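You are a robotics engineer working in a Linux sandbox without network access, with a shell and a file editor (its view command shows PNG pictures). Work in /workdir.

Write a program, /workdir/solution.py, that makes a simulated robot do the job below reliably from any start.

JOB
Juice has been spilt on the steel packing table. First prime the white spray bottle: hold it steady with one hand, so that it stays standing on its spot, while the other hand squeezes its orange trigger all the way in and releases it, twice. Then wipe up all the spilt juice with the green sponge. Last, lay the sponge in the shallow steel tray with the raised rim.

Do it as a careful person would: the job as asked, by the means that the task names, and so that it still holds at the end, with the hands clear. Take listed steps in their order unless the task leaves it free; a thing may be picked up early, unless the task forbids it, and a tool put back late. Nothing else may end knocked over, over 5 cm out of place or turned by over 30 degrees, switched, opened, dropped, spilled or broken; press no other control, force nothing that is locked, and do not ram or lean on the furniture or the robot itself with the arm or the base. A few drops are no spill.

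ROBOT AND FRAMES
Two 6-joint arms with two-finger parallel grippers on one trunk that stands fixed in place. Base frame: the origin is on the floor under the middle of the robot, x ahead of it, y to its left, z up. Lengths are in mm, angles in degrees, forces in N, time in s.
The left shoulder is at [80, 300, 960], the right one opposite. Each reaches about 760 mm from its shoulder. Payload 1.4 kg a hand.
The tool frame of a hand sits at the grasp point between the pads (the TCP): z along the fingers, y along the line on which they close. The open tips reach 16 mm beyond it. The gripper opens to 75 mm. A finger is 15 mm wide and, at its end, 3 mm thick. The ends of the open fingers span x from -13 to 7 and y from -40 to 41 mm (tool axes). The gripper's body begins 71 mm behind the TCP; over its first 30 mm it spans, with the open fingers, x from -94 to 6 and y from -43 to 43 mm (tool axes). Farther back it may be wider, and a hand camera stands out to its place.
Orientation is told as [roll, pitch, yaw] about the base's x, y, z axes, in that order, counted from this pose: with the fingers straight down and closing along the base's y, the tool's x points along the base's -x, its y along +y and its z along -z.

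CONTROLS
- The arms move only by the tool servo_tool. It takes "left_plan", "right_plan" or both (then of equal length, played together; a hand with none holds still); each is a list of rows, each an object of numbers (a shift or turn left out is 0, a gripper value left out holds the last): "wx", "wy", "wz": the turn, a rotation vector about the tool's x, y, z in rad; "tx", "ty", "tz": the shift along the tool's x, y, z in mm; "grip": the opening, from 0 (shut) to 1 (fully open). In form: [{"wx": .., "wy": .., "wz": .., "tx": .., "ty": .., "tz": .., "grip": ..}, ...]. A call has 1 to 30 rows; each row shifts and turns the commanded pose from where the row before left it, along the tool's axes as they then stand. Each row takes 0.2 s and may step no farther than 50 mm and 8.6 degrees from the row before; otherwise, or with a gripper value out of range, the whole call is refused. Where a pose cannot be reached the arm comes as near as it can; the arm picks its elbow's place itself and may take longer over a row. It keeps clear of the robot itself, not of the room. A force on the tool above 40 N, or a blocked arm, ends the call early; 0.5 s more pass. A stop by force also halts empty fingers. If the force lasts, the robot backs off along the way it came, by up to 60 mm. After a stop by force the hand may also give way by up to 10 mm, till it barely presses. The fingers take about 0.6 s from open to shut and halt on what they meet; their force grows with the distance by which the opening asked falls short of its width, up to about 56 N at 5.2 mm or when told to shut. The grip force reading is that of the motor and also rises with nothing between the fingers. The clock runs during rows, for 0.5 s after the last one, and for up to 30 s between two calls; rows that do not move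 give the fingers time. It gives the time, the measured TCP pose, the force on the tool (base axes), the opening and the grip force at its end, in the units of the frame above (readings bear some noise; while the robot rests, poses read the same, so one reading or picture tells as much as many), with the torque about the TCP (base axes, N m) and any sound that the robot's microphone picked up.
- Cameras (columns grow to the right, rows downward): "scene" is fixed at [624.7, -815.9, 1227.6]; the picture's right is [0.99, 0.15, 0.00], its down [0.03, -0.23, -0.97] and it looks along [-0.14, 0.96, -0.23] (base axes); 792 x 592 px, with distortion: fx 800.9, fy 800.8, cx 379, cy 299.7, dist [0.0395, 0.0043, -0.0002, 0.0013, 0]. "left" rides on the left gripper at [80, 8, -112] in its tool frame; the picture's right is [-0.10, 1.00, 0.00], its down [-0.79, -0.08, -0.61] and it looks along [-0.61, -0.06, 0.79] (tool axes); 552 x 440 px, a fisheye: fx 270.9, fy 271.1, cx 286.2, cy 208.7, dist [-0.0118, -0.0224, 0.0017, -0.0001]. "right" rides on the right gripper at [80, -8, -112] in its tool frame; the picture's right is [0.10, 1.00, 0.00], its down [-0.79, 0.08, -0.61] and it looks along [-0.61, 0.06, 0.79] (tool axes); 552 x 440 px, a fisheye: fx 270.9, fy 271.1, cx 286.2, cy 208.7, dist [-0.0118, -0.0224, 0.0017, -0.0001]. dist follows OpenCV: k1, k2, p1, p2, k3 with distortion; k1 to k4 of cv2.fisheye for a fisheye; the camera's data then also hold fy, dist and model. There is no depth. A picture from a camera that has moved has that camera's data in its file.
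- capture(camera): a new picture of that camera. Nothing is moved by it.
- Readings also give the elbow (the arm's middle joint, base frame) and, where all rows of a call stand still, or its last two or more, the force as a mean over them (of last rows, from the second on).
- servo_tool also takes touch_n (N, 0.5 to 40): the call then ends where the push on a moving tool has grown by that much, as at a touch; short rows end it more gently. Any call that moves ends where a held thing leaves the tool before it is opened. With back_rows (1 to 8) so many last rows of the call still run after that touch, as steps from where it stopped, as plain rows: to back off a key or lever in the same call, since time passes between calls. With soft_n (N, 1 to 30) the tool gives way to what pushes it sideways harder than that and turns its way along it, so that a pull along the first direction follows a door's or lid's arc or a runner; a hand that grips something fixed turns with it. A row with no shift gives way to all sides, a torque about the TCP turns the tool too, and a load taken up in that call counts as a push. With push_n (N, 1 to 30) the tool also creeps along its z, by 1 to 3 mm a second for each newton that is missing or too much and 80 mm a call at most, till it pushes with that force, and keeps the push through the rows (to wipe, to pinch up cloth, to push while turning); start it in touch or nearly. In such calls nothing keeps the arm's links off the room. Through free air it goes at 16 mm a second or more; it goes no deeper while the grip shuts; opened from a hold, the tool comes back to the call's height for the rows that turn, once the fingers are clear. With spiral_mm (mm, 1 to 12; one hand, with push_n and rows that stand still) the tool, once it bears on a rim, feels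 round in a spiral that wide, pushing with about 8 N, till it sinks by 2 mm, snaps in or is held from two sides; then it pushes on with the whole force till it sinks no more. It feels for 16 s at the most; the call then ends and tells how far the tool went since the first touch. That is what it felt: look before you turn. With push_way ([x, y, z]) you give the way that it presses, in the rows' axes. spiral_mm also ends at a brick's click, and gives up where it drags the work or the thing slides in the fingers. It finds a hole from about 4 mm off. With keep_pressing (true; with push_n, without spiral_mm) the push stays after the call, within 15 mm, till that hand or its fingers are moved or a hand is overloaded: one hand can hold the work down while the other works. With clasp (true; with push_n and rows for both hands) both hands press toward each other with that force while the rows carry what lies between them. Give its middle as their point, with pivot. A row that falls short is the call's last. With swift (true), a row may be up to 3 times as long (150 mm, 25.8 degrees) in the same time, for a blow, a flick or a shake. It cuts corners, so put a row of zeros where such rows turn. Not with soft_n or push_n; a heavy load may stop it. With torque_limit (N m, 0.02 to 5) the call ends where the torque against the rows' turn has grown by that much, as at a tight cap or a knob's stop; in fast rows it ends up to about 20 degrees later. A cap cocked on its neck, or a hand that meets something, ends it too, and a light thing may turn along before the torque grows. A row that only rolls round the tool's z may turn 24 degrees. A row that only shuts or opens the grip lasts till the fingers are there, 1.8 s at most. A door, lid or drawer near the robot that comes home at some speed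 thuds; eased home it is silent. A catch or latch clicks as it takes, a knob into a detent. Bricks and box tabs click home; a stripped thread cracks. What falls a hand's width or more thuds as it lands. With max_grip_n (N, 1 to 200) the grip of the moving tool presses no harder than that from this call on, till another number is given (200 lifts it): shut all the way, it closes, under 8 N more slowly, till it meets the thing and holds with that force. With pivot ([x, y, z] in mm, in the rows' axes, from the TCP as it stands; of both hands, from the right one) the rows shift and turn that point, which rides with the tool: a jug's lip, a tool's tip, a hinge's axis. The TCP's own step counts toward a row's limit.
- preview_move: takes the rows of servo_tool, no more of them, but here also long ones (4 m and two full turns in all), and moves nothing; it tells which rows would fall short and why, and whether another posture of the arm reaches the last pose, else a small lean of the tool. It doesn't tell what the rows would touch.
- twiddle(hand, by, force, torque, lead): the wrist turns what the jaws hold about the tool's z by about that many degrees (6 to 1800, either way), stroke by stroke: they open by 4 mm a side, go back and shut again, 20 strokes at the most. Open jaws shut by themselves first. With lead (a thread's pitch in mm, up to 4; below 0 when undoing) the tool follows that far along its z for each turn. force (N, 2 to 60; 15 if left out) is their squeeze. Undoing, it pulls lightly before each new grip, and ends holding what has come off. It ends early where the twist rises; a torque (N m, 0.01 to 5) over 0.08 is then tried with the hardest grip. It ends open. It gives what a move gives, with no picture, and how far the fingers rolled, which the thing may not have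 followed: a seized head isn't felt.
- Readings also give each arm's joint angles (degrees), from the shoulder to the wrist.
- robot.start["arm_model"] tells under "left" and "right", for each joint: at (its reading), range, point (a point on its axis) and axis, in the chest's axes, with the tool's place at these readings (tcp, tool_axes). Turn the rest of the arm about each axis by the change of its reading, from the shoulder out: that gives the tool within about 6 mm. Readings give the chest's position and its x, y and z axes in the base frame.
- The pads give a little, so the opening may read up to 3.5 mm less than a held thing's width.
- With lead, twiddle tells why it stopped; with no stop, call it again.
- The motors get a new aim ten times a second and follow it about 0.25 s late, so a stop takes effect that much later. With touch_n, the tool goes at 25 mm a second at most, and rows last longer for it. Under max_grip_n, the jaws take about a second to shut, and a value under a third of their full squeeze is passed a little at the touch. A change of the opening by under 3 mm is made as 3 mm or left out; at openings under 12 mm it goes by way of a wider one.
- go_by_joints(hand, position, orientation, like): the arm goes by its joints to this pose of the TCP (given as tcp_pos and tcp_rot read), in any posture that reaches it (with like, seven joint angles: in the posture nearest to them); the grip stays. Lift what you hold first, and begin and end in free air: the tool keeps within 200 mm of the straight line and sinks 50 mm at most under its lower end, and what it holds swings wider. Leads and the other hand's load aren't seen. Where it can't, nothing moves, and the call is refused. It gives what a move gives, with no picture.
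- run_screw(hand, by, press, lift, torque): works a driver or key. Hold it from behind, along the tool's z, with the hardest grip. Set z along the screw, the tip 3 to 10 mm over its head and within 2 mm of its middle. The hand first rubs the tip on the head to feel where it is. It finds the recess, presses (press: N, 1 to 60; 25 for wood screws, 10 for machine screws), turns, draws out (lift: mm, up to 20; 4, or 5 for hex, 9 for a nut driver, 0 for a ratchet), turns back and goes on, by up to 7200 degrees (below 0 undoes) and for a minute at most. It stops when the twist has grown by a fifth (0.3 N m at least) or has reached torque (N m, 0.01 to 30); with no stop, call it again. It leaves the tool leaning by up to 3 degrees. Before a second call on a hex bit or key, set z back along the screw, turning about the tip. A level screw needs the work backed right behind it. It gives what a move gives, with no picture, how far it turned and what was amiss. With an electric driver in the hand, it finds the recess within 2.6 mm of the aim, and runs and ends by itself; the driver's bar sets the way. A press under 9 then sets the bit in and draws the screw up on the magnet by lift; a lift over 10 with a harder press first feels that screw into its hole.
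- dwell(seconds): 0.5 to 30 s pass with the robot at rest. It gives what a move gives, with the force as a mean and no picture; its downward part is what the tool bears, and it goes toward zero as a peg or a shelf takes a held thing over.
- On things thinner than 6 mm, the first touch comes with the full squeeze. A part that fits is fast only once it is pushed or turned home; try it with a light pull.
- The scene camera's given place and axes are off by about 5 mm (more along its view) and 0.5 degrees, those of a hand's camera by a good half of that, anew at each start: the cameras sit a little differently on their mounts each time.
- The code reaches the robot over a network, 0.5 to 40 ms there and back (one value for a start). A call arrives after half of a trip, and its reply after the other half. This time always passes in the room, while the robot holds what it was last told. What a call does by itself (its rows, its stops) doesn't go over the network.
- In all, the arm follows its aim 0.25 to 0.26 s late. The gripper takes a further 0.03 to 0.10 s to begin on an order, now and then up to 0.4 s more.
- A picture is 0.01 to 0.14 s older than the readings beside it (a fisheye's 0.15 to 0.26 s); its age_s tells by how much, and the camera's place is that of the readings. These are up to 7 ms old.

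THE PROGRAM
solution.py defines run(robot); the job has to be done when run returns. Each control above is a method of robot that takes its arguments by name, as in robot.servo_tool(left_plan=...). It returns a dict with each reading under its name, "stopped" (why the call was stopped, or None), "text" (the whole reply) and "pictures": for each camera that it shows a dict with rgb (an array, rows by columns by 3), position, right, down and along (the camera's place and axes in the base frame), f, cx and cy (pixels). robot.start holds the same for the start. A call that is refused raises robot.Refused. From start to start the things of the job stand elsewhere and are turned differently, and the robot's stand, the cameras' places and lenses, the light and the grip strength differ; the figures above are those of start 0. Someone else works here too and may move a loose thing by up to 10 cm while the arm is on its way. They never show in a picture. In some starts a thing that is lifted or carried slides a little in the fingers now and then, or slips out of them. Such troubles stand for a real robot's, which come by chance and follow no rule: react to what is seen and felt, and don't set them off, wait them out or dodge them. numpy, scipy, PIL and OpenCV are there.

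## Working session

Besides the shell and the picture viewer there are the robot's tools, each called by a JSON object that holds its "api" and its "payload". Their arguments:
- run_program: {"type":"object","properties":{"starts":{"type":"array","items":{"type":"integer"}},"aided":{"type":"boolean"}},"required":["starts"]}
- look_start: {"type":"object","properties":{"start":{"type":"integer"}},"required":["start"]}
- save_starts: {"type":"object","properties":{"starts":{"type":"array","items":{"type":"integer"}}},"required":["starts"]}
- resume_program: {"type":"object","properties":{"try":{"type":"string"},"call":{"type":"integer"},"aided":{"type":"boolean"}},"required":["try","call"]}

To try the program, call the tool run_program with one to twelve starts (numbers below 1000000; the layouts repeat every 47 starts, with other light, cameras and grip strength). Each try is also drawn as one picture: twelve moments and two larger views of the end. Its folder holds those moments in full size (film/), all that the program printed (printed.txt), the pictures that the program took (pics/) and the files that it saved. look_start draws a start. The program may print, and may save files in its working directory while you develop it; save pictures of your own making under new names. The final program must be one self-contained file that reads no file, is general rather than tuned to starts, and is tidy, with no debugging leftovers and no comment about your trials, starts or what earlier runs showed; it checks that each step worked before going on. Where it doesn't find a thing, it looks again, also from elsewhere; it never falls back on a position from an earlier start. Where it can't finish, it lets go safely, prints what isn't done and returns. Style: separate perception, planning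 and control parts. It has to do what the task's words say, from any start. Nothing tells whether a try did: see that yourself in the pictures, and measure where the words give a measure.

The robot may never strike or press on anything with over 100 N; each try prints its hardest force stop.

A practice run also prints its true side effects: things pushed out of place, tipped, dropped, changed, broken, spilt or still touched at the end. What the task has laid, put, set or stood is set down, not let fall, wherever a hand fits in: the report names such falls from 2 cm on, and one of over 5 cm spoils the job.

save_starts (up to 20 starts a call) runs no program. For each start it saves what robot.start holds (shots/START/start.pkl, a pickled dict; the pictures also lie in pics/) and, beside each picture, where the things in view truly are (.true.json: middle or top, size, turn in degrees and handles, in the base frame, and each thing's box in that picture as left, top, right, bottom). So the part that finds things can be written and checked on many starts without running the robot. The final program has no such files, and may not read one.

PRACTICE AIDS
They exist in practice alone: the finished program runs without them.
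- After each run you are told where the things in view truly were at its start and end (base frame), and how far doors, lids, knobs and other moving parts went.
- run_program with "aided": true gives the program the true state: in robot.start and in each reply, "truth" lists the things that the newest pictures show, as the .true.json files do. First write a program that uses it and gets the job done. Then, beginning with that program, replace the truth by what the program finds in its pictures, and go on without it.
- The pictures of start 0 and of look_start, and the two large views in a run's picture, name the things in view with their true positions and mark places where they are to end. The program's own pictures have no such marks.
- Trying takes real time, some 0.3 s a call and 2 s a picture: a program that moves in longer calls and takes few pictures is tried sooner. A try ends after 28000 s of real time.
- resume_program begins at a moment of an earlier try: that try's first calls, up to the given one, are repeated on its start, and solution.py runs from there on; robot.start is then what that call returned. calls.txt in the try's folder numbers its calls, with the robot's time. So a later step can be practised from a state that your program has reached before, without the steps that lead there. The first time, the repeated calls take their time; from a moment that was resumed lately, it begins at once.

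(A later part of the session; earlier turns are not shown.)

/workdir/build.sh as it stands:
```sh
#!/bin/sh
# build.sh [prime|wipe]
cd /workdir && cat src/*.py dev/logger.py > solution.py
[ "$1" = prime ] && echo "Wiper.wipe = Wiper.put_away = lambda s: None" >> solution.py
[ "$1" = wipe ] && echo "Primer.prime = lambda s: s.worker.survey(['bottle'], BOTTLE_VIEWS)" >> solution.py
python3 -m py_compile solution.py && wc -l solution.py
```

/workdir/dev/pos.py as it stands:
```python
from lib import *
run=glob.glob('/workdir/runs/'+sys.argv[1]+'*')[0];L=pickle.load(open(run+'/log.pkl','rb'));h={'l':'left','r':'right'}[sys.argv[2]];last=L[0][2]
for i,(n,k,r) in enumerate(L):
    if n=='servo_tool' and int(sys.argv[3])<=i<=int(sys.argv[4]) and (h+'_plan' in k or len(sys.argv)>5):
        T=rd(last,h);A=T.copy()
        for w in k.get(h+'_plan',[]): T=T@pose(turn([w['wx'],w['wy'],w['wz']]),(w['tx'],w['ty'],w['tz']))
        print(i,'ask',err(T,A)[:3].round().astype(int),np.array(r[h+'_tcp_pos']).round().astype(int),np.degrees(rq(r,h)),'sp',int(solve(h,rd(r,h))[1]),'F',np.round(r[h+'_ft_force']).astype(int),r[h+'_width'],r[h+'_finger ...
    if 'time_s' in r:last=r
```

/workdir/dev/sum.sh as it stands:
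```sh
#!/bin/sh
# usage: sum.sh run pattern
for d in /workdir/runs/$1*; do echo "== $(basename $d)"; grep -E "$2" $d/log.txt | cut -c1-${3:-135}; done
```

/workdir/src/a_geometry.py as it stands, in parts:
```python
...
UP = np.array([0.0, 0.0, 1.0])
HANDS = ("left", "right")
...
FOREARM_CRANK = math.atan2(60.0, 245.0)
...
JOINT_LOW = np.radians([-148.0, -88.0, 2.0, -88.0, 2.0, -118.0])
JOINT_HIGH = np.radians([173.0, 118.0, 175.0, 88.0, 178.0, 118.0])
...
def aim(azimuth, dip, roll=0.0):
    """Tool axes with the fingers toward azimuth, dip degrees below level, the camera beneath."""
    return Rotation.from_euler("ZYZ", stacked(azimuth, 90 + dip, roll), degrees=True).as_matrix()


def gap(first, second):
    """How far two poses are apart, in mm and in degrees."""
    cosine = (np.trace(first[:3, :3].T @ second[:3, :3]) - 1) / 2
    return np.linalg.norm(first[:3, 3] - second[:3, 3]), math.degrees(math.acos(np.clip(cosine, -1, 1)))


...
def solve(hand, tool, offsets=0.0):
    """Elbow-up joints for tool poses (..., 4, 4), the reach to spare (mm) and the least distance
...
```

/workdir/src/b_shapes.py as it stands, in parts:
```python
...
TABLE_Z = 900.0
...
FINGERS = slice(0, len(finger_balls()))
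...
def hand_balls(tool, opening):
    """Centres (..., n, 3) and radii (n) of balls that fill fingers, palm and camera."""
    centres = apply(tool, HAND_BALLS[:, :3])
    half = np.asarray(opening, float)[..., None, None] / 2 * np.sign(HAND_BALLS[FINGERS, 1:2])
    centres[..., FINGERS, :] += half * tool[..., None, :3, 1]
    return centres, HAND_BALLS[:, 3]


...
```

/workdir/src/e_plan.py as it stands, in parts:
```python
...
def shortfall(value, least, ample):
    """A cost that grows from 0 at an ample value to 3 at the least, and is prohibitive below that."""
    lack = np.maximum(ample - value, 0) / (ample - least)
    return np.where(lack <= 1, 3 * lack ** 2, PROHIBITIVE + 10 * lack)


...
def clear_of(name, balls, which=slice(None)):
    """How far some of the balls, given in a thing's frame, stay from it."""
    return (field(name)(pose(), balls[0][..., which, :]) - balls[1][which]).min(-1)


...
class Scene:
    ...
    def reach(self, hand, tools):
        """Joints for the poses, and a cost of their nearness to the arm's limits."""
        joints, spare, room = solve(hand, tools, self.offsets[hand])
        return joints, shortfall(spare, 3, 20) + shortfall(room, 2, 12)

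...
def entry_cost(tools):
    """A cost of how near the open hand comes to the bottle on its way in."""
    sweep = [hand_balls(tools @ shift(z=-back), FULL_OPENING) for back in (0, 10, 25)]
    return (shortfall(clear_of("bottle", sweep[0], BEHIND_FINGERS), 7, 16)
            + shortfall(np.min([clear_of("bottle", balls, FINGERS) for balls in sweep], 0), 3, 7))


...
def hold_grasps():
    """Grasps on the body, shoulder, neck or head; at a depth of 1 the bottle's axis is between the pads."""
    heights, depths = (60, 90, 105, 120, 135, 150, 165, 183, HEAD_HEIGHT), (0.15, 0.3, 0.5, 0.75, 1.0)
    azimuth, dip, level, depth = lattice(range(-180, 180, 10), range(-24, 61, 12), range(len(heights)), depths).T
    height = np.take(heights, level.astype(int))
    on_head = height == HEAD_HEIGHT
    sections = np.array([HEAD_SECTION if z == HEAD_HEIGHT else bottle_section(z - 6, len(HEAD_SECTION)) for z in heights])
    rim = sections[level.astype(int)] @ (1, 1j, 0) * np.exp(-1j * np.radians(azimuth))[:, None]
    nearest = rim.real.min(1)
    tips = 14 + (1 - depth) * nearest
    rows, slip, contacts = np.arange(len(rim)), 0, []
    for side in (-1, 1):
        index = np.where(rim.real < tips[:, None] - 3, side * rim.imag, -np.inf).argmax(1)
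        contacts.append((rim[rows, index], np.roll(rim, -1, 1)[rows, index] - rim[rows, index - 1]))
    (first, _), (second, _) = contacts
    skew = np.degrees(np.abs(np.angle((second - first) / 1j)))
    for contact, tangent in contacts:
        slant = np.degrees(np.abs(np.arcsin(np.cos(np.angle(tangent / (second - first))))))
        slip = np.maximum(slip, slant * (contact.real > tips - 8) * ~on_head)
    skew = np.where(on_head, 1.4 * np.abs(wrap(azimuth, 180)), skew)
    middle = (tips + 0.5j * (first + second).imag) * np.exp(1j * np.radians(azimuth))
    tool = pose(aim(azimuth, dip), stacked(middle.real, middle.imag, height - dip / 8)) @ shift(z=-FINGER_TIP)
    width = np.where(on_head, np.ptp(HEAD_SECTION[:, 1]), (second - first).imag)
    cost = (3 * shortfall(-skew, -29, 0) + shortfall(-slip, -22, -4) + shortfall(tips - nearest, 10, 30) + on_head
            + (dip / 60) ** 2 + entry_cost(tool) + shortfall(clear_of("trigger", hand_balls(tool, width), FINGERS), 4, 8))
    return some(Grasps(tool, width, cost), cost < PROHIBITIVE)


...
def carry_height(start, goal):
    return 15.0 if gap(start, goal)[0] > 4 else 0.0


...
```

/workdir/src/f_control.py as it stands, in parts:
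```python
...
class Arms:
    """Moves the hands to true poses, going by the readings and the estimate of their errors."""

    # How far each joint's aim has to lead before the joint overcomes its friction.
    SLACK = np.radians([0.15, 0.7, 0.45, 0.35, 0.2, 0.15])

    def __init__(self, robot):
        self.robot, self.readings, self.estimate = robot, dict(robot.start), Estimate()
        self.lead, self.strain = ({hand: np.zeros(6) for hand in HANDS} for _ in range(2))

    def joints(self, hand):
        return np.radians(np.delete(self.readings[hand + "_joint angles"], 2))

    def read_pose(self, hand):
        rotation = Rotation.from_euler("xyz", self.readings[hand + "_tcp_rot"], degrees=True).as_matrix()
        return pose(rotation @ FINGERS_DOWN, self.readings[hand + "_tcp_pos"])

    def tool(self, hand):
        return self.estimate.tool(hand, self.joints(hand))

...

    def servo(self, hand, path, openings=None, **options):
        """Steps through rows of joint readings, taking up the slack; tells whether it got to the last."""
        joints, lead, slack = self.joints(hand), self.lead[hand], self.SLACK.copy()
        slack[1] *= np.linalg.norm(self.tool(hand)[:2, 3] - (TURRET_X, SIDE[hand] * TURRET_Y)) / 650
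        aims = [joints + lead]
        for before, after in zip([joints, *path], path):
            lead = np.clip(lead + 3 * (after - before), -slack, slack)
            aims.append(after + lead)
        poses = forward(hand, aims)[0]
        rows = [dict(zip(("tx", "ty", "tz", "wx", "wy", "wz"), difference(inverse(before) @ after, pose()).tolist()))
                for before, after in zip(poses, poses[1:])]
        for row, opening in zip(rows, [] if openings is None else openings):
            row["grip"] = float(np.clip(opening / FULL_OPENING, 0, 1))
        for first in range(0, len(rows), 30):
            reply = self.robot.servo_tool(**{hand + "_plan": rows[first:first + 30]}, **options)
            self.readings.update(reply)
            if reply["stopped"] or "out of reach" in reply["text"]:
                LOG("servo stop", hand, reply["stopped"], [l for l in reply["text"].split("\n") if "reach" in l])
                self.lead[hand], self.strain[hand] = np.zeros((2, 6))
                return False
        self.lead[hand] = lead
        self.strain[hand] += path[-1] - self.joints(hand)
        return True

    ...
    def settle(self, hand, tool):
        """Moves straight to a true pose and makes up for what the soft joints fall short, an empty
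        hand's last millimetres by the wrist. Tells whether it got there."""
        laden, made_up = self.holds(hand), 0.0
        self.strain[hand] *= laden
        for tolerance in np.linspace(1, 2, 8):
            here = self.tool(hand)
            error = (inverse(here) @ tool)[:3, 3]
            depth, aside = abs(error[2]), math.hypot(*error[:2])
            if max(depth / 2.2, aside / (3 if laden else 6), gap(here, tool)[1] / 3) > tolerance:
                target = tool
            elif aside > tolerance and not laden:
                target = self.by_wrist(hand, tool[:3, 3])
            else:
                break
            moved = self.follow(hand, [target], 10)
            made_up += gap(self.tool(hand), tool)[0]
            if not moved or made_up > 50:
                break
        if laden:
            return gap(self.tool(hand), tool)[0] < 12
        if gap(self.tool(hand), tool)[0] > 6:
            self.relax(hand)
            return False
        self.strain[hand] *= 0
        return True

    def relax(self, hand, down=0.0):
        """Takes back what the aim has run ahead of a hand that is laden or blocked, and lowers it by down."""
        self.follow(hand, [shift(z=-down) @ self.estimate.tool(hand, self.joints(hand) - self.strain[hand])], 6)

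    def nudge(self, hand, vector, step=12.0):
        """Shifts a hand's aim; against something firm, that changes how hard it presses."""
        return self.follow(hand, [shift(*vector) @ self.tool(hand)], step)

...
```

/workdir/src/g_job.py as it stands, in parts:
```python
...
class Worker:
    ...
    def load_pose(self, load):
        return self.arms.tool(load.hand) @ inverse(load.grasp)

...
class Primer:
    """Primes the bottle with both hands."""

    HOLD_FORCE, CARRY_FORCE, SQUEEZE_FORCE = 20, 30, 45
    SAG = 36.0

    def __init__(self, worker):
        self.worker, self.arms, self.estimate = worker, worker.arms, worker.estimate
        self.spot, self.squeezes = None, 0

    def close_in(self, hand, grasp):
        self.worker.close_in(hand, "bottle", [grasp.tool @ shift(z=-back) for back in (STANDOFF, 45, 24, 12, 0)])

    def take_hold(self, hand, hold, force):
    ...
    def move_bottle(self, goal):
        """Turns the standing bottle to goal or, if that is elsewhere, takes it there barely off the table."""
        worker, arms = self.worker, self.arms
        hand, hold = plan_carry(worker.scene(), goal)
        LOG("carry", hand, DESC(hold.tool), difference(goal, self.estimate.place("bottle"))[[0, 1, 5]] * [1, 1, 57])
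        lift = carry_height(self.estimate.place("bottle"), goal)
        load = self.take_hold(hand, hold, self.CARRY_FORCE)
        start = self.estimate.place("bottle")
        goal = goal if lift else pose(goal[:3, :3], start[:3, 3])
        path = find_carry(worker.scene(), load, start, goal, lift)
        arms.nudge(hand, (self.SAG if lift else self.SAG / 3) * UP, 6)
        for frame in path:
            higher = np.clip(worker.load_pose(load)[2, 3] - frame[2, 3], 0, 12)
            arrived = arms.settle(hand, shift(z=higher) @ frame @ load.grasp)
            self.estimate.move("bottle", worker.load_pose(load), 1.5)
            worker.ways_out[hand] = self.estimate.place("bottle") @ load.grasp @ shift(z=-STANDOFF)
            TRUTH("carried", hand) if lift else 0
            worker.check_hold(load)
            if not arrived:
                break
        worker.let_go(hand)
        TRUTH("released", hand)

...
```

```bash
cd /workdir && python3 - <<'E'
p='src/f_control.py';s=open(p).read()
s=s.replace('''        self.lead, self.strain = ({hand: np.zeros(6) for hand in HANDS} for _ in range(2))
''','''        self.aim, self.lead = {}, {}
        for hand in HANDS:
            self.start_over(hand)

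    def start_over(self, hand):
        """At the start and after a stop, the motors aim at the pose that they read."""
        self.aim[hand], self.lead[hand] = solve(hand, self.read_pose(hand))[0], np.zeros(6)
''')
s=s.replace('''    SLACK = np.radians([0.15, 0.7, 0.45, 0.35, 0.2, 0.15])
''','''    SLACK = np.radians([0.15, 0.7, 0.45, 0.35, 0.2, 0.15])
    # The elbow is never aimed quite straight, from where it might fold the wrong way.
    LEAST_ELBOW = FOREARM_CRANK + math.radians(11)
''')
s=s.replace('''        aims = [joints + lead]
''','''        aims, strain = [self.aim[hand]], self.strain(hand)
''').replace('''            aims.append(after + lead)
''','''            ahead = after + lead + strain
            ahead += max(self.LEAST_ELBOW - ahead[2], 0) * np.array([0, -0.49, 1, -0.51, 0, 0])
            aims.append(np.clip(ahead, JOINT_LOW, JOINT_HIGH))
''')
s=s.replace('''                self.lead[hand], self.strain[hand] = np.zeros((2, 6))
                return False
        self.lead[hand] = lead
        self.strain[hand] += path[-1] - self.joints(hand)
''','''                self.start_over(hand)
                return False
        self.aim[hand], self.lead[hand] = aims[-1], lead
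''')
s=s.replace('''    def servo(self''','''    def strain(self, hand):
        """How far the aim has run ahead of joints that are laden or blocked."""
        return self.aim[hand] - self.lead[hand] - self.joints(hand)

    def servo(self''')
s=s.replace("        self.strain[hand] *= laden\n","")
s=s.replace('''        if laden:
            return gap(self.tool(hand), tool)[0] < 12
        if gap(self.tool(hand), tool)[0] > 6:
            self.relax(hand)
            return False
        self.strain[hand] *= 0
        return True
''','''        arrived = gap(self.tool(hand), tool)[0] < (14 if laden else 6)
        if not arrived and not laden:
            self.relax(hand)
        return arrived
''')
s=s.replace('''        """Takes back what the aim has run ahead of a hand that is laden or blocked, and lowers it by down."""''','''        """Takes the strain off an arm, and lowers its hand by down."""''').replace("self.joints(hand) - self.strain[hand])], 6)","self.joints(hand) - self.strain(hand))], 6)")
open(p,'w').write(s)

p='src/g_job.py';s=open(p).read()
s=s.replace("    SAG = 36.0\n","")
s=s.replace('''        arms.nudge(hand, (self.SAG if lift else self.SAG / 3) * UP, 6)
''','''        for _ in range(10):
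            arms.nudge(hand, 13 * UP, 7)
            if worker.load_pose(load)[2, 3] > TABLE_Z + lift - 7:
                break
''').replace("- frame[2, 3], 0, 12)","- frame[2, 3], 0, 5)")
open(p,'w').write(s)

p='src/e_plan.py';s=open(p).read()
s=s.replace("return 15.0 if gap","return 17.0 if gap").replace("shortfall(spare, 3, 20)","shortfall(spare, 4, 20)")
s=s.replace('''    cost = (3 * shortfall(-skew, -29, 0) + shortfall(-slip, -22, -4) + shortfall(tips - nearest, 10, 30) + on_head
            + (dip / 60) ** 2 + entry_cost(tool) + shortfall(clear_of("trigger", hand_balls(tool, width), FINGERS), 4, 8))
''','''    shut = hand_balls(tool, width)
    spare = np.minimum(clear_of("trigger", shut, FINGERS), np.where(on_head, math.inf, clear_of("head", shut, FINGERS)))
    cost = (3 * shortfall(-skew, -29, 0) + shortfall(-slip, -22, -4) + shortfall(tips - nearest, 10, 30) + on_head
            + (dip / 60) ** 2 + entry_cost(tool) + shortfall(spare, 4, 9))
''')
open(p,'w').write(s)
E
./build.sh prime; cd dev; OMP_NUM_THREADS=1 OPENBLAS_NUM_THREADS=1 timeout 560 python3 t7.py 42 15 22 1 12 39 41 9 14 3 21 0 13 19 5 35 34 24 30 33 26
```

```text
1894 solution.py
183 1814
42 d899 2.2 r H[az0 dip0 r0 z135] S[az-97 dip-16 r0 z202] [-140.  -24.   45.] Cl[az-10 dip-12 r0 z253] 4s
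15 d905 2.3 l H[az-180 dip12 r0 z256] S[az-90 dip-16 r0 z202] [-160.  -60.  -45.] Cl[az-180 dip-24 r0 z251] 16s
22 d915 2.4 r H[az0 dip0 r0 z135] S[az-97 dip-16 r0 z202] [-140.  -48.   15.] Cl[az-20 dip-12 r0 z253] 3s
1 d917 2.7 r H[az0 dip0 r0 z135] S[az-97 dip-16 r0 z202] [-140.  -48.   30.] Cl[az-10 dip-12 r0 z253] 3s
12 d818 2.7 l H[az0 dip12 r0 z106] S[az90 dip-8 r12 z204] [-100.  -24.  -45.] Cl[az0 dip0 r0 z255] 6s
39 d923 2.5 r H[az0 dip0 r0 z135] S[az-97 dip-8 r0 z198] [-120.  -80.   45.] Cl[az0 dip0 r0 z135] 3s
41 d861 2.6 l H[az-180 dip24 r0 z258] S[az-97 dip-16 r0 z202] [-100.  -60.    0.] Cl[az-180 dip0 r0 z150] 6s
9 d768 6.9 r H[az-180 dip-12 r0 z253] S[az90 dip-24 r0 z201] [ 0.  0. 30.] Cl[az120 dip0 r0 z150] 2s
14 d719 1.9 l H[az0 dip12 r0 z106] S[az97 dip-8 r0 z198] [ 0.  0. 30.] Cl[az90 dip0 r0 z165] 3s
3 d735 3.4 r H[az0 dip0 r0 z135] S[az-90 dip-8 r0 z201] [ 0.  0. 30.] Cl[az-80 dip0 r0 z165] 2s
21 d755 2.1 r H[az0 dip12 r0 z106] S[az-97 dip-8 r0 z198] [ 0.  0. 45.] Cl[az-50 dip-12 r0 z181] 1s
0 d765 3.7 r H[az-10 dip0 r0 z135] S[az-97 dip0 r0 z196] [  0.   0. -60.] Cl[az-90 dip0 r0 z165] 2s
13 d771 1.9 r H[az0 dip0 r0 z135] S[az-97 dip-8 r0 z198] [  0.   0. -45.] Cl[az-100 dip0 r0 z165] 1s
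19 d777 5.7 r H[az10 dip0 r0 z120] S[az-90 dip0 r6 z194] [ 0.  0. 60.] Cl[az-40 dip-12 r0 z181] 1s
5 d781 2.5 r H[az0 dip0 r0 z135] S[az-97 dip-8 r0 z198] [ 0.  0. 75.] Cl[az0 dip0 r0 z150] 1s
35 d781 6.1 r H[az-10 dip0 r0 z135] S[az-90 dip0 r12 z204] [  0.   0. -30.] Cl[az-90 dip0 r0 z165] 1s
34 d782 4.6 r H[az-10 dip0 r0 z135] S[az-97 dip0 r12 z204] [ -8.  -8. -30.] Cl[az-80 dip0 r0 z165] 1s
24 d795 3.1 r H[az0 dip0 r0 z135] S[az-90 dip-8 r0 z201] [-16.  -8. -15.] Cl[az-90 dip0 r0 z165] 1s
30 d803 10.1 r H[az-170 dip0 r0 z120] S[az90 dip-16 r6 z200] [-16.   0. -45.] Cl[az100 dip0 r0 z165] 3s
33 d816 9.1 r H[az-170 dip0 r0 z120] S[az90 dip-8 r12 z204] [-16. -16. -15.] Cl[az100 dip0 r0 z165] 3s
26 d835 7.5 r H[az-10 dip0 r0 z120] S[az-97 dip-8 r0 z198] [-32. -24. -30.] Cl[az-90 dip0 r0 z165] 2s
```

{"api": "run_program", "payload": {"starts": [142,144,160,73], "aided": true}}

```text
start 142: the program ran to its end; ended at 413 s after 262 calls; force stops 1, the hardest at 63 N; side effects: table spray tipped; table spray on the floor; table spray was pushed out of place; table spray was dropped, not set down; picture: runs/016_start142/film.png
truly, at the start (base frame, mm): spray bottle middle [821.0, 216.0, 1035.0], turned -172.0 degrees; third spray bottle trigger middle [858.0, 222.0, 1125.0], turned to -0.0 degrees (shut 0.0, open 20.0); sponge middle [480.0, 130.0, 915.0]; shallow steel tray middle [549.0, -190.0, 911.0], turned 176.0 degrees; label scale print button middle [606.0, -488.0, 919.0], slid to -0.0 (shut 0.0, open 3.0); label scale tare button middle [606.0, -522.0, 919.0], slid to -0.0 (shut 0.0, open 3.0); label scale middle [716.0, -430.0, 909.0], turned -90.0 degrees
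truly, at the end (base frame, mm): sponge middle [480.0, 130.0, 915.0]; shallow steel tray middle [549.0, -190.0, 911.0], turned 176.0 degrees; label scale print button middle [606.0, -488.0, 919.0], slid to -0.0 (shut 0.0, open 3.0)
truly, parts that move: third spray bottle trigger turns from 0 (shut) to 20 (open) degrees: -0 at the start, -0 to -0 on the way, -0 at the end; label scale print button slides from 0 (shut) to 3 (open) mm: -0 at the start, -0 to -0 on the way, -0 at the end; label scale tare button slides from 0 (shut) to 3 (open) mm: -0 at the start, -0 to -0 on the way, -0 at the end; bag sealer bar turns from 0 (shut) to 22 (open) degrees: 22 at the start, 22 to 22 on the way, 22 at the end; stopcock turns from 90 (shut) to 0 (open) degrees: 0 at the start, 0 to 0 on the way, 0 at the end
priming the bottle: the bottle is not in the hand
priming the bottle: the bottle is not in the hand
priming the bottle: the bottle is not in the hand
priming the bottle: row 1 steps farther than a row can; nothing moved
priming the bottle: the bottle is not in the hand
priming the bottle: not found: bottle
Not done: priming the bottle, leaving the bottle on its spot, wiping up the juice, laying the sponge in the tray
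cpu 105.2 calls 262

start 144: the program ran to its end; ended at 167 s after 114 calls; force stops 0; side effects: none; picture: runs/016_start144/film.png
truly, at the start (base frame, mm): spray bottle middle [651.0, 142.0, 1035.0], turned -140.0 degrees; third spray bottle trigger middle [679.0, 165.0, 1125.0], turned to -0.0 degrees (shut 0.0, open 20.0); sponge middle [430.0, 130.0, 915.0]; shallow steel tray middle [529.0, -197.0, 911.0], turned -1.0 degrees; label scale print button middle [562.0, -488.0, 919.0], slid to -0.0 (shut 0.0, open 3.0); label scale tare button middle [562.0, -522.0, 919.0], slid to -0.0 (shut 0.0, open 3.0); label scale middle [672.0, -430.0, 909.0], turned -90.0 degrees; label scale pan middle [696.0, -430.0, 929.0], slid to 0.2 (shut 0.0, open 9.0); bag sealer bar middle [713.0, 23.0, 1019.0], turned to 22.0 degrees (shut 0.0, open 22.0); rye loaf middle [505.0, -700.0, 937.0], turned 20.0 degrees
truly, at the end (base frame, mm): spray bottle middle [648.0, 145.0, 1035.0], turned -120.0 degrees; third spray bottle trigger middle [666.0, 177.0, 1125.0], turned to -0.0 degrees (shut 0.0, open 20.0); sponge middle [430.0, 130.0, 915.0]; shallow steel tray middle [529.0, -197.0, 911.0], turned -1.0 degrees; bag sealer bar middle [713.0, 23.0, 1019.0], turned to 22.0 degrees (shut 0.0, open 22.0)
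truly, parts that move: third spray bottle trigger turns from 0 (shut) to 20 (open) degrees: -0 at the start, -0 to 20 on the way, -0 at the end; label scale print button slides from 0 (shut) to 3 (open) mm: -0 at the start, -0 to -0 on the way, -0 at the end; label scale tare button slides from 0 (shut) to 3 (open) mm: -0 at the start, -0 to -0 on the way, -0 at the end; label scale pan slides from 0 (shut) to 9 (open) mm: 0.2 at the start, 0.2 to 0.2 on the way, 0.2 at the end; bag sealer bar turns from 0 (shut) to 22 (open) degrees: 22 at the start, 22 to 22 on the way, 22 at the end; stopcock turns from 90 (shut) to 0 (open) degrees: 0 at the start, 0 to 0 on the way, 0 at the end
Done.
cpu 51.3 calls 115

start 160: the program ran to its end; ended at 240 s after 165 calls; force stops 0; side effects: none; picture: runs/016_start160/film.png
truly, at the start (base frame, mm): spray bottle middle [653.0, 205.0, 1035.0], turned 166.0 degrees; third spray bottle trigger middle [689.0, 196.0, 1125.0], turned to -0.0 degrees (shut 0.0, open 20.0); sponge middle [530.0, 130.0, 915.0]; shallow steel tray middle [589.0, -210.0, 911.0], turned -172.0 degrees; label scale print button middle [585.0, -488.0, 919.0], slid to -0.0 (shut 0.0, open 3.0); label scale tare button middle [585.0, -522.0, 919.0], slid to -0.0 (shut 0.0, open 3.0); label scale middle [695.0, -430.0, 909.0], turned -90.0 degrees; label scale pan middle [719.0, -430.0, 929.0], slid to 0.2 (shut 0.0, open 9.0); rye loaf middle [528.0, -700.0, 937.0], turned 20.0 degrees
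truly, at the end (base frame, mm): spray bottle middle [651.0, 213.0, 1035.0], turned 168.0 degrees; third spray bottle trigger middle [687.0, 205.0, 1125.0], turned to -0.0 degrees (shut 0.0, open 20.0); sponge middle [530.0, 130.0, 915.0]; shallow steel tray middle [589.0, -210.0, 911.0], turned -172.0 degrees
truly, parts that move: third spray bottle trigger turns from 0 (shut) to 20 (open) degrees: -0 at the start, -0 to 20 on the way, -0 at the end; label scale print button slides from 0 (shut) to 3 (open) mm: -0 at the start, -0 to -0 on the way, -0 at the end; label scale tare button slides from 0 (shut) to 3 (open) mm: -0 at the start, -0 to -0 on the way, -0 at the end; label scale pan slides from 0 (shut) to 9 (open) mm: 0.2 at the start, 0.2 to 0.2 on the way, 0.2 at the end; bag sealer bar turns from 0 (shut) to 22 (open) degrees: 22 at the start, 22 to 22 on the way, 22 at the end; stopcock turns from 90 (shut) to 0 (open) degrees: 0 at the start, 0 to 0 on the way, 0 at the end
Done.
cpu 61.5 calls 166

start 73: the program ran to its end; ended at 300 s after 187 calls; force stops 0; side effects: none; picture: runs/016_start73/film.png
truly, at the start (base frame, mm): spray bottle middle [753.0, 169.0, 1035.0], turned -105.0 degrees; third spray bottle trigger middle [762.0, 205.0, 1125.0], turned to -0.0 degrees (shut 0.0, open 20.0); sponge middle [530.0, 130.0, 915.0]; shallow steel tray middle [564.0, -195.0, 911.0], turned 86.0 degrees; label scale print button middle [582.0, -488.0, 919.0], slid to -0.0 (shut 0.0, open 3.0); label scale tare button middle [582.0, -522.0, 919.0], slid to -0.0 (shut 0.0, open 3.0); label scale middle [692.0, -430.0, 909.0], turned -90.0 degrees; label scale pan middle [716.0, -430.0, 929.0], slid to 0.2 (shut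 0.0, open 9.0); rye loaf middle [525.0, -700.0, 937.0], turned 20.0 degrees
truly, at the end (base frame, mm): spray bottle middle [764.0, 159.0, 1036.0], turned -101.0 degrees; third spray bottle trigger middle [796.0, 191.0, 1123.0], turned to -0.0 degrees (shut 0.0, open 20.0); sponge middle [530.0, 130.0, 915.0]; shallow steel tray middle [564.0, -195.0, 911.0], turned 86.0 degrees
truly, parts that move: third spray bottle trigger turns from 0 (shut) to 20 (open) degrees: -0 at the start, -0 to -0 on the way, -0 at the end; label scale print button slides from 0 (shut) to 3 (open) mm: -0 at the start, -0 to -0 on the way, -0 at the end; label scale tare button slides from 0 (shut) to 3 (open) mm: -0 at the start, -0 to -0 on the way, -0 at the end; label scale pan slides from 0 (shut) to 9 (open) mm: 0.2 at the start, 0.2 to 0.2 on the way, 0.2 at the end; bag sealer bar turns from 0 (shut) to 22 (open) degrees: 22 at the start, 22 to 22 on the way, 22 at the end; stopcock turns from 90 (shut) to 0 (open) degrees: 0 at the start, 0 to 0 on the way, 0 at the end
priming the bottle: the bottle is not in the hand
priming the bottle: the bottle is not in the hand
priming the bottle: the bottle is not in the hand
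priming the bottle: the bottle is not in the hand
priming the bottle: the bottle is not where it was
priming the bottle: no way was found for both hands to get at the bottle
Not done: priming the bottle, leaving the bottle on its spot, wiping up the juice, laying the sponge in the tray
cpu 332.6 calls 188
```

```bash
cd /workdir && dev/sum.sh 016 "SETBACK|plan|carry|TRUTH (car|rel|squ)|astray|servo stop" 100 | sed 's/TRUTH //; s/ trig -0.0//; s/\.0 / /g' | grep -v "left the tool\|held thing"
```

```text
== 016_start142
10 21s plan 2.62 right az0 dip0 r0 z135 | az-97 dip-16 r0 z202
10 21s carry left az-10 dip0 r0 z120 [-140.   -48.    29.8]
52 88s carried [ 833.  211. 1036.] yaw -175 tilt 3 foot 899.0
52 88s SETBACK priming the bottle the bottle is not in the hand
58 99s plan 2.41 right az0 dip0 r0 z135 | az-97 dip-16 r0 z202
58 99s carry left az-10 dip0 r0 z120 [-146.1  -42.1   30.2]
95 153s servo stop left stopped in row 3 (left hand): the force on the tool passed its limit at 63 N
97 154s carried [ 833.  203. 1037.] yaw -179 tilt 3 foot 899.0
97 154s SETBACK priming the bottle the bottle is not in the hand
103 166s plan 2.24 right az0 dip0 r0 z135 | az-97 dip-16 r0 z202
103 166s carry left az0 dip0 r0 z135 [-147.5  -48.1   59.7]
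140 220s carried [ 823.  210. 1038.] yaw 162 tilt 5 foot 898.0
140 220s SETBACK priming the bottle the bottle is not in the hand
146 232s plan 2.03 right az0 dip0 r0 z135 | az-97 dip-8 r0 z198
146 232s carry left az0 dip0 r0 z135 [-142.7  -48.7   58.1]
188 292s carried [ 812.  210. 1048.] yaw 162 tilt 2 foot 911.0
191 295s carried [ 794.  219. 1048.] yaw 162 tilt 2 foot 911.0
192 297s SETBACK priming the bottle row 1 steps farther than a row can; nothing moved
201 314s plan 2.16 right az0 dip0 r0 z135 | az-97 dip-16 r0 z202
201 314s carry left az0 dip0 r0 z135 [-100.7  -69.3   54.4]
243 371s carried [ 778.  232. 1043.] yaw 164 tilt 3 foot 906.0
245 372s carried [ 768.  235. 1044.] yaw 163 tilt 2 foot 906.0
246 375s servo stop left stopped in row 9 (left hand): the arm was blocked; the commanded pose is no
247 375s carried [ 761.  272. 1034.] yaw 179 tilt 2 foot 898.0
247 375s SETBACK priming the bottle the bottle is not in the hand
261 413s SETBACK priming the bottle not found: bottle
== 016_start144
10 21s plan 4.3 right az0 dip0 r0 z135 | az-90 dip0 r12 z204
10 21s carry left az-80 dip0 r0 z165 [ 0.   0.  14.9]
41 72s released [ 651.  140. 1035.] yaw -125 tilt 0 foot 900.0
45 78s plan 7.08 right az10 dip12 r0 z106 | az-83 dip-16 r12 z203
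86 131s squeezed [ 651.  140. 1035.] yaw -126 tilt 0 foot 900 trig 20.0
99 144s squeezed [ 649.  143. 1035.] yaw -124 tilt 0 foot 900 trig 20.0
114 166s astray 3.14 18.04
== 016_start160
10 20s plan 6.31 right az10 dip0 r0 z120 | az-90 dip0 r6 z194
10 20s carry left az-40 dip-12 r0 z181 [ 0.   0.  59.7]
43 78s released [ 653.  209. 1035.] yaw -135 tilt 0 foot 900.0
47 84s plan 6.29 right az10 dip0 r0 z120 | az-90 dip0 r6 z194
98 147s squeezed [ 653.  209. 1035.] yaw -135 tilt 0 foot 900 trig 20.0
109 158s squeezed [ 652.  211. 1035.] yaw -134 tilt 0 foot 900 trig 20.0
124 180s astray 2.3 60.33
124 180s carry left az-40 dip-12 r0 z181 [ -0.4  -2.3 -60. ]
161 233s released [ 651.  213. 1035.] yaw 168 tilt 0 foot 900.0
165 240s astray 7.14 0.86
== 016_start73
10 21s plan 7.99 right az-10 dip0 r0 z120 | az-97 dip-8 r0 z198
10 21s carry left az-90 dip0 r0 z165 [-32.  -16.  -29.8]
52 82s carried [ 773.  165. 1037.] yaw -103 tilt 9 foot 899.0
52 82s SETBACK priming the bottle the bottle is not in the hand
58 92s plan 8.13 right az-10 dip0 r0 z120 | az-97 dip-8 r0 z198
58 92s carry left az-90 dip0 r0 z165 [-13.  -23.6 -10.5]
90 140s carried [ 741.  171. 1035.] yaw -121 tilt 1 foot 900.0
95 145s carried [ 738.  170. 1035.] yaw -119 tilt 0 foot 900.0
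95 145s SETBACK priming the bottle the bottle is not in the hand
101 155s plan 8.24 right az-10 dip0 r0 z120 | az-97 dip-16 r0 z202
101 155s carry left az-90 dip0 r0 z165 [ -8.7 -22.2 -15.1]
136 205s carried [ 734.  170. 1035.] yaw -113 tilt 1 foot 900.0
136 205s SETBACK priming the bottle the bottle is not in the hand
142 216s plan 8.36 right az-10 dip0 r0 z120 | az-97 dip-16 r0 z202
142 216s carry left az-90 dip0 r0 z165 [ -4.  -23.2 -20.6]
174 262s carried [ 761.  159. 1036.] yaw -101 tilt 14 foot 898.0
174 262s SETBACK priming the bottle the bottle is not in the hand
180 272s plan 5.49 right az0 dip0 r0 z120 | az-90 dip-16 r6 z200
180 272s carry left az-90 dip0 r0 z165 [-37.2 -11.4 -34.4]
183 289s SETBACK priming the bottle the bottle is not where it was
187 300s SETBACK priming the bottle no way was found for both hands to get at the bottle
```

```bash
cd /workdir/dev && python3 pos.py 016_start142 l 86 96; python3 pos.py 016_start142 l 184 196;  python3 pos.py 016_start142 l 241 247
```

```text
86 ask [ 0  0 18] [ 791  208 1023] [  8.8  60.5  44.2 -10.1  97.3   0.6] sp 18 F [-5  1 -4] 49.8 28.3 
87 ask [ 0  0 12] [ 789  208 1024] [ 8.8 60.5 42.1 -6.3 97.3  0.6] sp 15 F [-1  0 -4] 49.2 29.4 
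88 ask [1 0 6] [ 787  207 1026] [ 8.9 61.2 38.7 -1.4 97.2  0.5] sp 12 F [-7  2 -4] 48.9 27.6 
89 ask [1 0 1] [ 787  207 1026] [ 8.7 62.3 35.1  2.5 96.4  0.2] sp 9 F [-17   3  -6] 48.6 27.5 
90 ask [ 1  0 13] [ 785  206 1027] [ 8.6 63.6 30.8  7.4 95.2 -0.6] sp 5 F [-17   4  -7] 48.6 26.8 
91 ask [ 0  0 13] [ 783  207 1028] [ 8.5 64.9 26.7 11.5 94.9 -0.8] sp 3 F [-10   3  -7] 48.6 26.8 
92 ask [-2  0 12] [ 780  207 1031] [ 8.6 64.8 25.3 13.9 95.6  0.1] sp 2 F [-1  0 -6] 46.5 27.0 
93 ask [-3  0 12] [ 770  203 1043] [ 9.2 65.6 19.  21.7 96.1 -0.1] sp 0 F [0 0 0] 0.0 38.3 STOP
94 ask [ 25   8 -17] [ 787  203 1048] [  9.2  58.   44.9 -10.3  97.1   0.8] sp 19 F [-25   2   2] 0.0 38.3 
95 ask [  6   6 -12] [ 784  202 1049] [ 9.2 57.4 45.3 -9.2 96.9  0.8] sp 19 F [-2  1  1] 0.0 38.7 STOP
96 ask [ 1  0 -1] [ 785  202 1049] [ 9.3 57.4 45.2 -9.4 96.9  0.8] sp 19 F [-11   2  -1] 0.0 38.8 
184 ask [-3  0 12] [ 770  221 1045] [ 2.9 61.8 27.6 15.5 75.1 -0.4] sp 3 F [ 7  0 -7] 46.5 29.0 
185 ask [15 -4  3] [ 783  215 1050] [ 2.9 58.  43.5 -7.7 73.7  1. ] sp 17 F [-5  0 -7] 46.5 29.0 
186 ask [7 4 8] [ 791  217 1047] [  3.   59.9  43.5 -12.4  74.9   0.5] sp 17 F [ 0  1 -7] 46.5 28.8 
187 ask [ 1  3 15] [ 792  219 1054] [  2.8  59.9  42.8 -13.   74.3   0.3] sp 16 F [-11   0  -9] 46.5 28.3 
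189 ask [-17  10   9] [ 775  228 1046] [  1.9  53.8  55.1 -18.3  73.5   0.6] sp 33 F [12  0 -7] 46.5 28.6 
190 ask [0 1 6] [ 774  229 1055] [  1.9  53.   55.4 -18.3  73.4   0.1] sp 34 F [11  0 -8] 46.5 29.2 
192 ask [-14  15   5] [ 751  240 1146] [  0.4  44.4  62.4 -30.3  71.2   2.3] sp 45 F [-2  0  0] 24.3 28.6 STOP
193 ask [   1    1 -130] [ 739  241 1136] [  0.4  48.4  73.4 -62.1  72.5   5. ] sp 68 F [-2  0 11] 24.6 31.0 
195 ask [0 0 0] [ 752  244 1032] [  0.1  52.2  76.6 -53.6  71.5   1.8] sp 75 F [-5  0  2] 56.7 0.0 
196 ask [0 0 0] [ 751  243 1033] [  0.2  52.2  76.6 -53.9  71.6   1.9] sp 76 F [-1  0  1] 74.7 0.0 
241 ask [ 1  4 11] [ 775  235 1040] [  1.8  53.8  54.6 -15.8  75.3   0.5] sp 32 F [10  0 -7] 48.0 29.8 
242 ask [ 3  0 16] [ 775  236 1047] [  1.8  53.4  54.6 -16.   75.5   0.4] sp 32 F [ 4 -1 -9] 48.0 29.1 
244 ask [-9  5 -2] [ 766  239 1048] [  1.3  50.5  59.4 -17.7  74.6   0.4] sp 40 F [11  0 -7] 48.0 29.4 
246 ask [-12  14   6] [ 750  261 1128] [  4.1  41.9  68.2 -30.4  94.    0.6] sp 57 F [-2  1  2] 50.4 0.7 STOP
```

View /workdir/runs/016_start142/film.png

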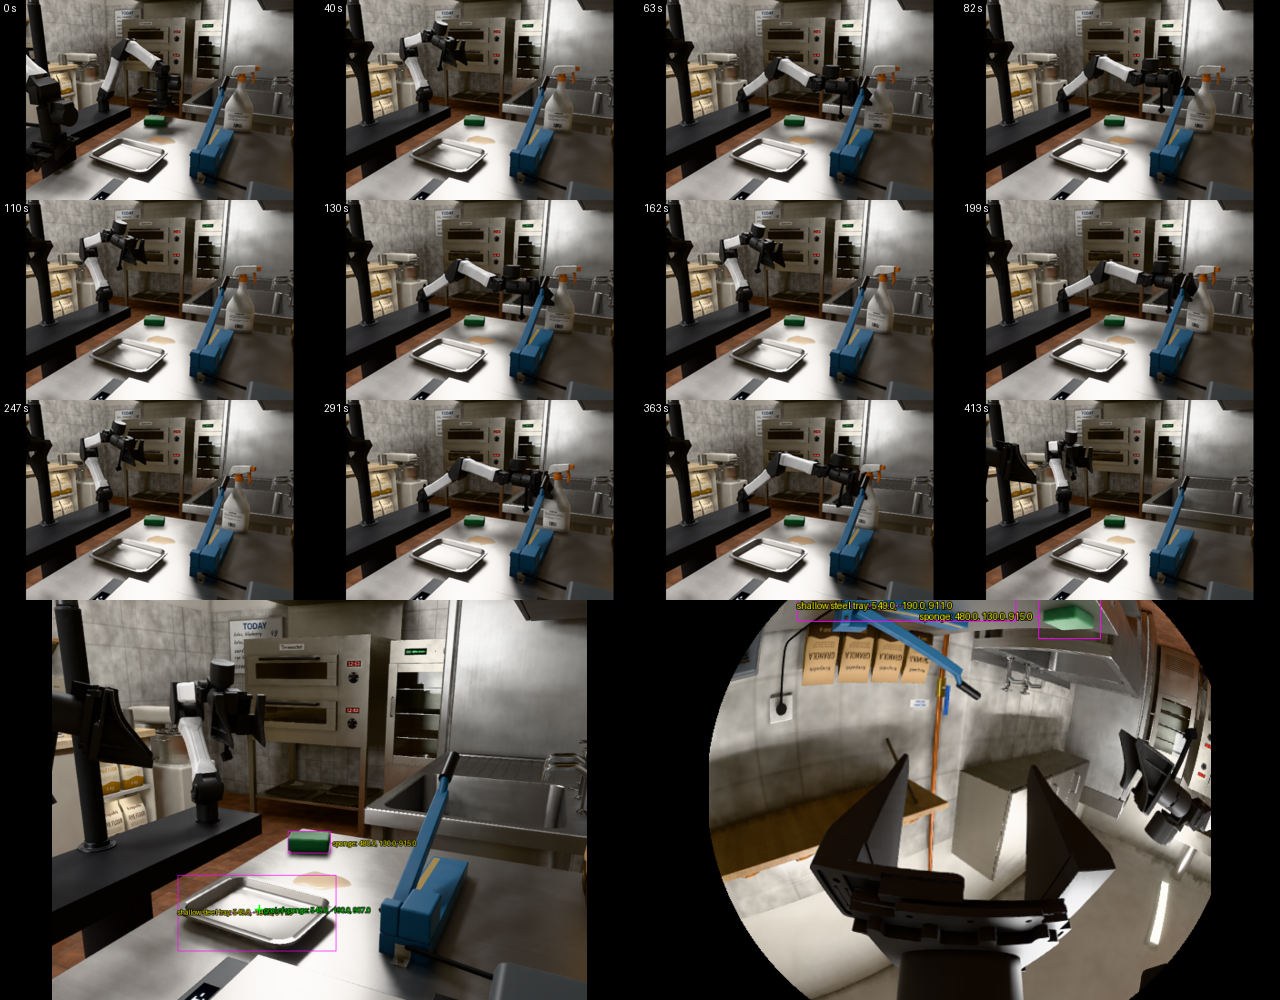

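```bash
cd /workdir && wc -l src/*.py && cat src/f_control.py
```

```text
  169 src/a_geometry.py
  166 src/b_shapes.py
  268 src/c_vision.py
  345 src/d_find.py
  434 src/e_plan.py
  136 src/f_control.py
  333 src/g_job.py
 1851 total


# =============================================================================
# CONTROL
# =============================================================================

class Arms:
    """Moves the hands to true poses, going by the readings and the estimate of their errors."""

    # How far each joint's aim has to lead before the joint overcomes its friction.
    SLACK = np.radians([0.15, 0.7, 0.45, 0.35, 0.2, 0.15])
    # The elbow is never aimed quite straight, from where it might fold the wrong way.
    LEAST_ELBOW = FOREARM_CRANK + math.radians(11)

    def __init__(self, robot):
        self.robot, self.readings, self.estimate = robot, dict(robot.start), Estimate()
        self.aim, self.lead = {}, {}
        for hand in HANDS:
            self.start_over(hand)

    def start_over(self, hand):
        """At the start and after a stop, the motors aim at the pose that they read."""
        self.aim[hand], self.lead[hand] = solve(hand, self.read_pose(hand))[0], np.zeros(6)

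    def joints(self, hand):
        return np.radians(np.delete(self.readings[hand + "_joint angles"], 2))

    def read_pose(self, hand):
        rotation = Rotation.from_euler("xyz", self.readings[hand + "_tcp_rot"], degrees=True).as_matrix()
        return pose(rotation @ FINGERS_DOWN, self.readings[hand + "_tcp_pos"])

    def tool(self, hand):
        return self.estimate.tool(hand, self.joints(hand))

    def opening(self, hand):
        return self.readings[hand + "_width"]

    def grip_force(self, hand):
        return self.readings[hand + "_finger_force"]

    def holds(self, hand):
        return self.grip_force(hand) > 2.5 and self.opening(hand) > 12

    def balls(self, hand):
        joints = self.joints(hand) + self.estimate.offsets(hand)
        centres, radii = arm_balls(hand, joints, self.opening(hand))
        return apply(self.tool(hand) @ inverse(forward(hand, joints)[0]), centres), radii

    def strain(self, hand):
        """How far the aim has run ahead of joints that are laden or blocked."""
        return self.aim[hand] - self.lead[hand] - self.joints(hand)

    def servo(self, hand, path, openings=None, **options):
        """Steps through rows of joint readings, taking up the slack; tells whether it got to the last."""
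        joints, lead, slack = self.joints(hand), self.lead[hand], self.SLACK.copy()
        slack[1] *= np.linalg.norm(self.tool(hand)[:2, 3] - (TURRET_X, SIDE[hand] * TURRET_Y)) / 650
        aims, strain = [self.aim[hand]], self.strain(hand)
        for before, after in zip([joints, *path], path):
            lead = np.clip(lead + 3 * (after - before), -slack, slack)
            ahead = after + lead + strain
            ahead += max(self.LEAST_ELBOW - ahead[2], 0) * np.array([0, -0.49, 1, -0.51, 0, 0])
            aims.append(np.clip(ahead, JOINT_LOW, JOINT_HIGH))
        poses = forward(hand, aims)[0]
        rows = [dict(zip(("tx", "ty", "tz", "wx", "wy", "wz"), difference(inverse(before) @ after, pose()).tolist()))
                for before, after in zip(poses, poses[1:])]
        for row, opening in zip(rows, [] if openings is None else openings):
            row["grip"] = float(np.clip(opening / FULL_OPENING, 0, 1))
        for first in range(0, len(rows), 30):
            reply = self.robot.servo_tool(**{hand + "_plan": rows[first:first + 30]}, **options)
            self.readings.update(reply)
            if reply["stopped"] or "out of reach" in reply["text"]:
                LOG("servo stop", hand, reply["stopped"], [l for l in reply["text"].split("\n") if "reach" in l])
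                self.start_over(hand)
                return False
        self.aim[hand], self.lead[hand] = aims[-1], lead
        return True

    def follow(self, hand, tools, step=24.0):
        """Moves along true poses by step mm a row at most, and comes to rest."""
        corners = np.array([self.joints(hand)] + [self.estimate.reading(hand, tool) for tool in tools])
        poses = forward(hand, corners)[0]
        rows = np.r_[0, np.cumsum([np.max(np.divide(gap(*pair), (step, step / 5))) + 1e-6
                                   for pair in zip(poses, poses[1:])])]
        marks = np.interp(np.linspace(0, rows[-1], math.ceil(rows[-1]) + 1)[1:-1], rows, range(len(rows)))
        path = [solve(hand, between(poses[int(mark)], poses[int(mark) + 1], mark % 1))[0] for mark in marks]
        path += [corners[-1]] * 2
        for _ in range(6):
            if self.servo(hand, path):
                return True
            if "left the tool" not in self.readings["text"] or not self.holds(hand):
                break
            path = path[np.abs(path - self.joints(hand)).sum(1).argmin():]
        return False

    def by_wrist(self, hand, point):
        """The pose nearest to a point that the wrist, which sticks the least, gets to alone."""
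        here = self.tool(hand)
        joints = solve(hand, here)[0]
        rate = slope(lambda q: forward(hand, q)[0][:3, 3], joints)[:, 3:5]
        change = np.r_[0, 0, 0, np.linalg.lstsq(rate, point - here[:3, 3], rcond=None)[0], 0]
        return forward(hand, joints + change)[0] @ inverse(forward(hand, joints)[0]) @ here

    def settle(self, hand, tool):
        """Moves straight to a true pose and makes up for what the soft joints fall short, an empty
        hand's last millimetres by the wrist. Tells whether it got there."""
        laden, made_up = self.holds(hand), 0.0
        for tolerance in np.linspace(1, 2, 8):
            here = self.tool(hand)
            error = (inverse(here) @ tool)[:3, 3]
            depth, aside = abs(error[2]), math.hypot(*error[:2])
            if max(depth / 2.2, aside / (3 if laden else 6), gap(here, tool)[1] / 3) > tolerance:
                target = tool
            elif aside > tolerance and not laden:
                target = self.by_wrist(hand, tool[:3, 3])
            else:
                break
            moved = self.follow(hand, [target], 10)
            made_up += gap(self.tool(hand), tool)[0]
            if not moved or made_up > 50:
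                break
        arrived = gap(self.tool(hand), tool)[0] < (14 if laden else 6)
        if not arrived and not laden:
            self.relax(hand)
        return arrived

    def relax(self, hand, down=0.0):
        """Takes the strain off an arm, and lowers its hand by down."""
        self.follow(hand, [shift(z=-down) @ self.estimate.tool(hand, self.joints(hand) - self.strain(hand))], 6)

    def nudge(self, hand, vector, step=12.0):
        """Shifts a hand's aim; against something firm, that changes how hard it presses."""
        return self.follow(hand, [shift(*vector) @ self.tool(hand)], step)

    def grip(self, hand, opening, force=200):
        self.servo(hand, [self.joints(hand)] * 2, [opening] * 2, max_grip_n=force)
        return self.opening(hand)
```

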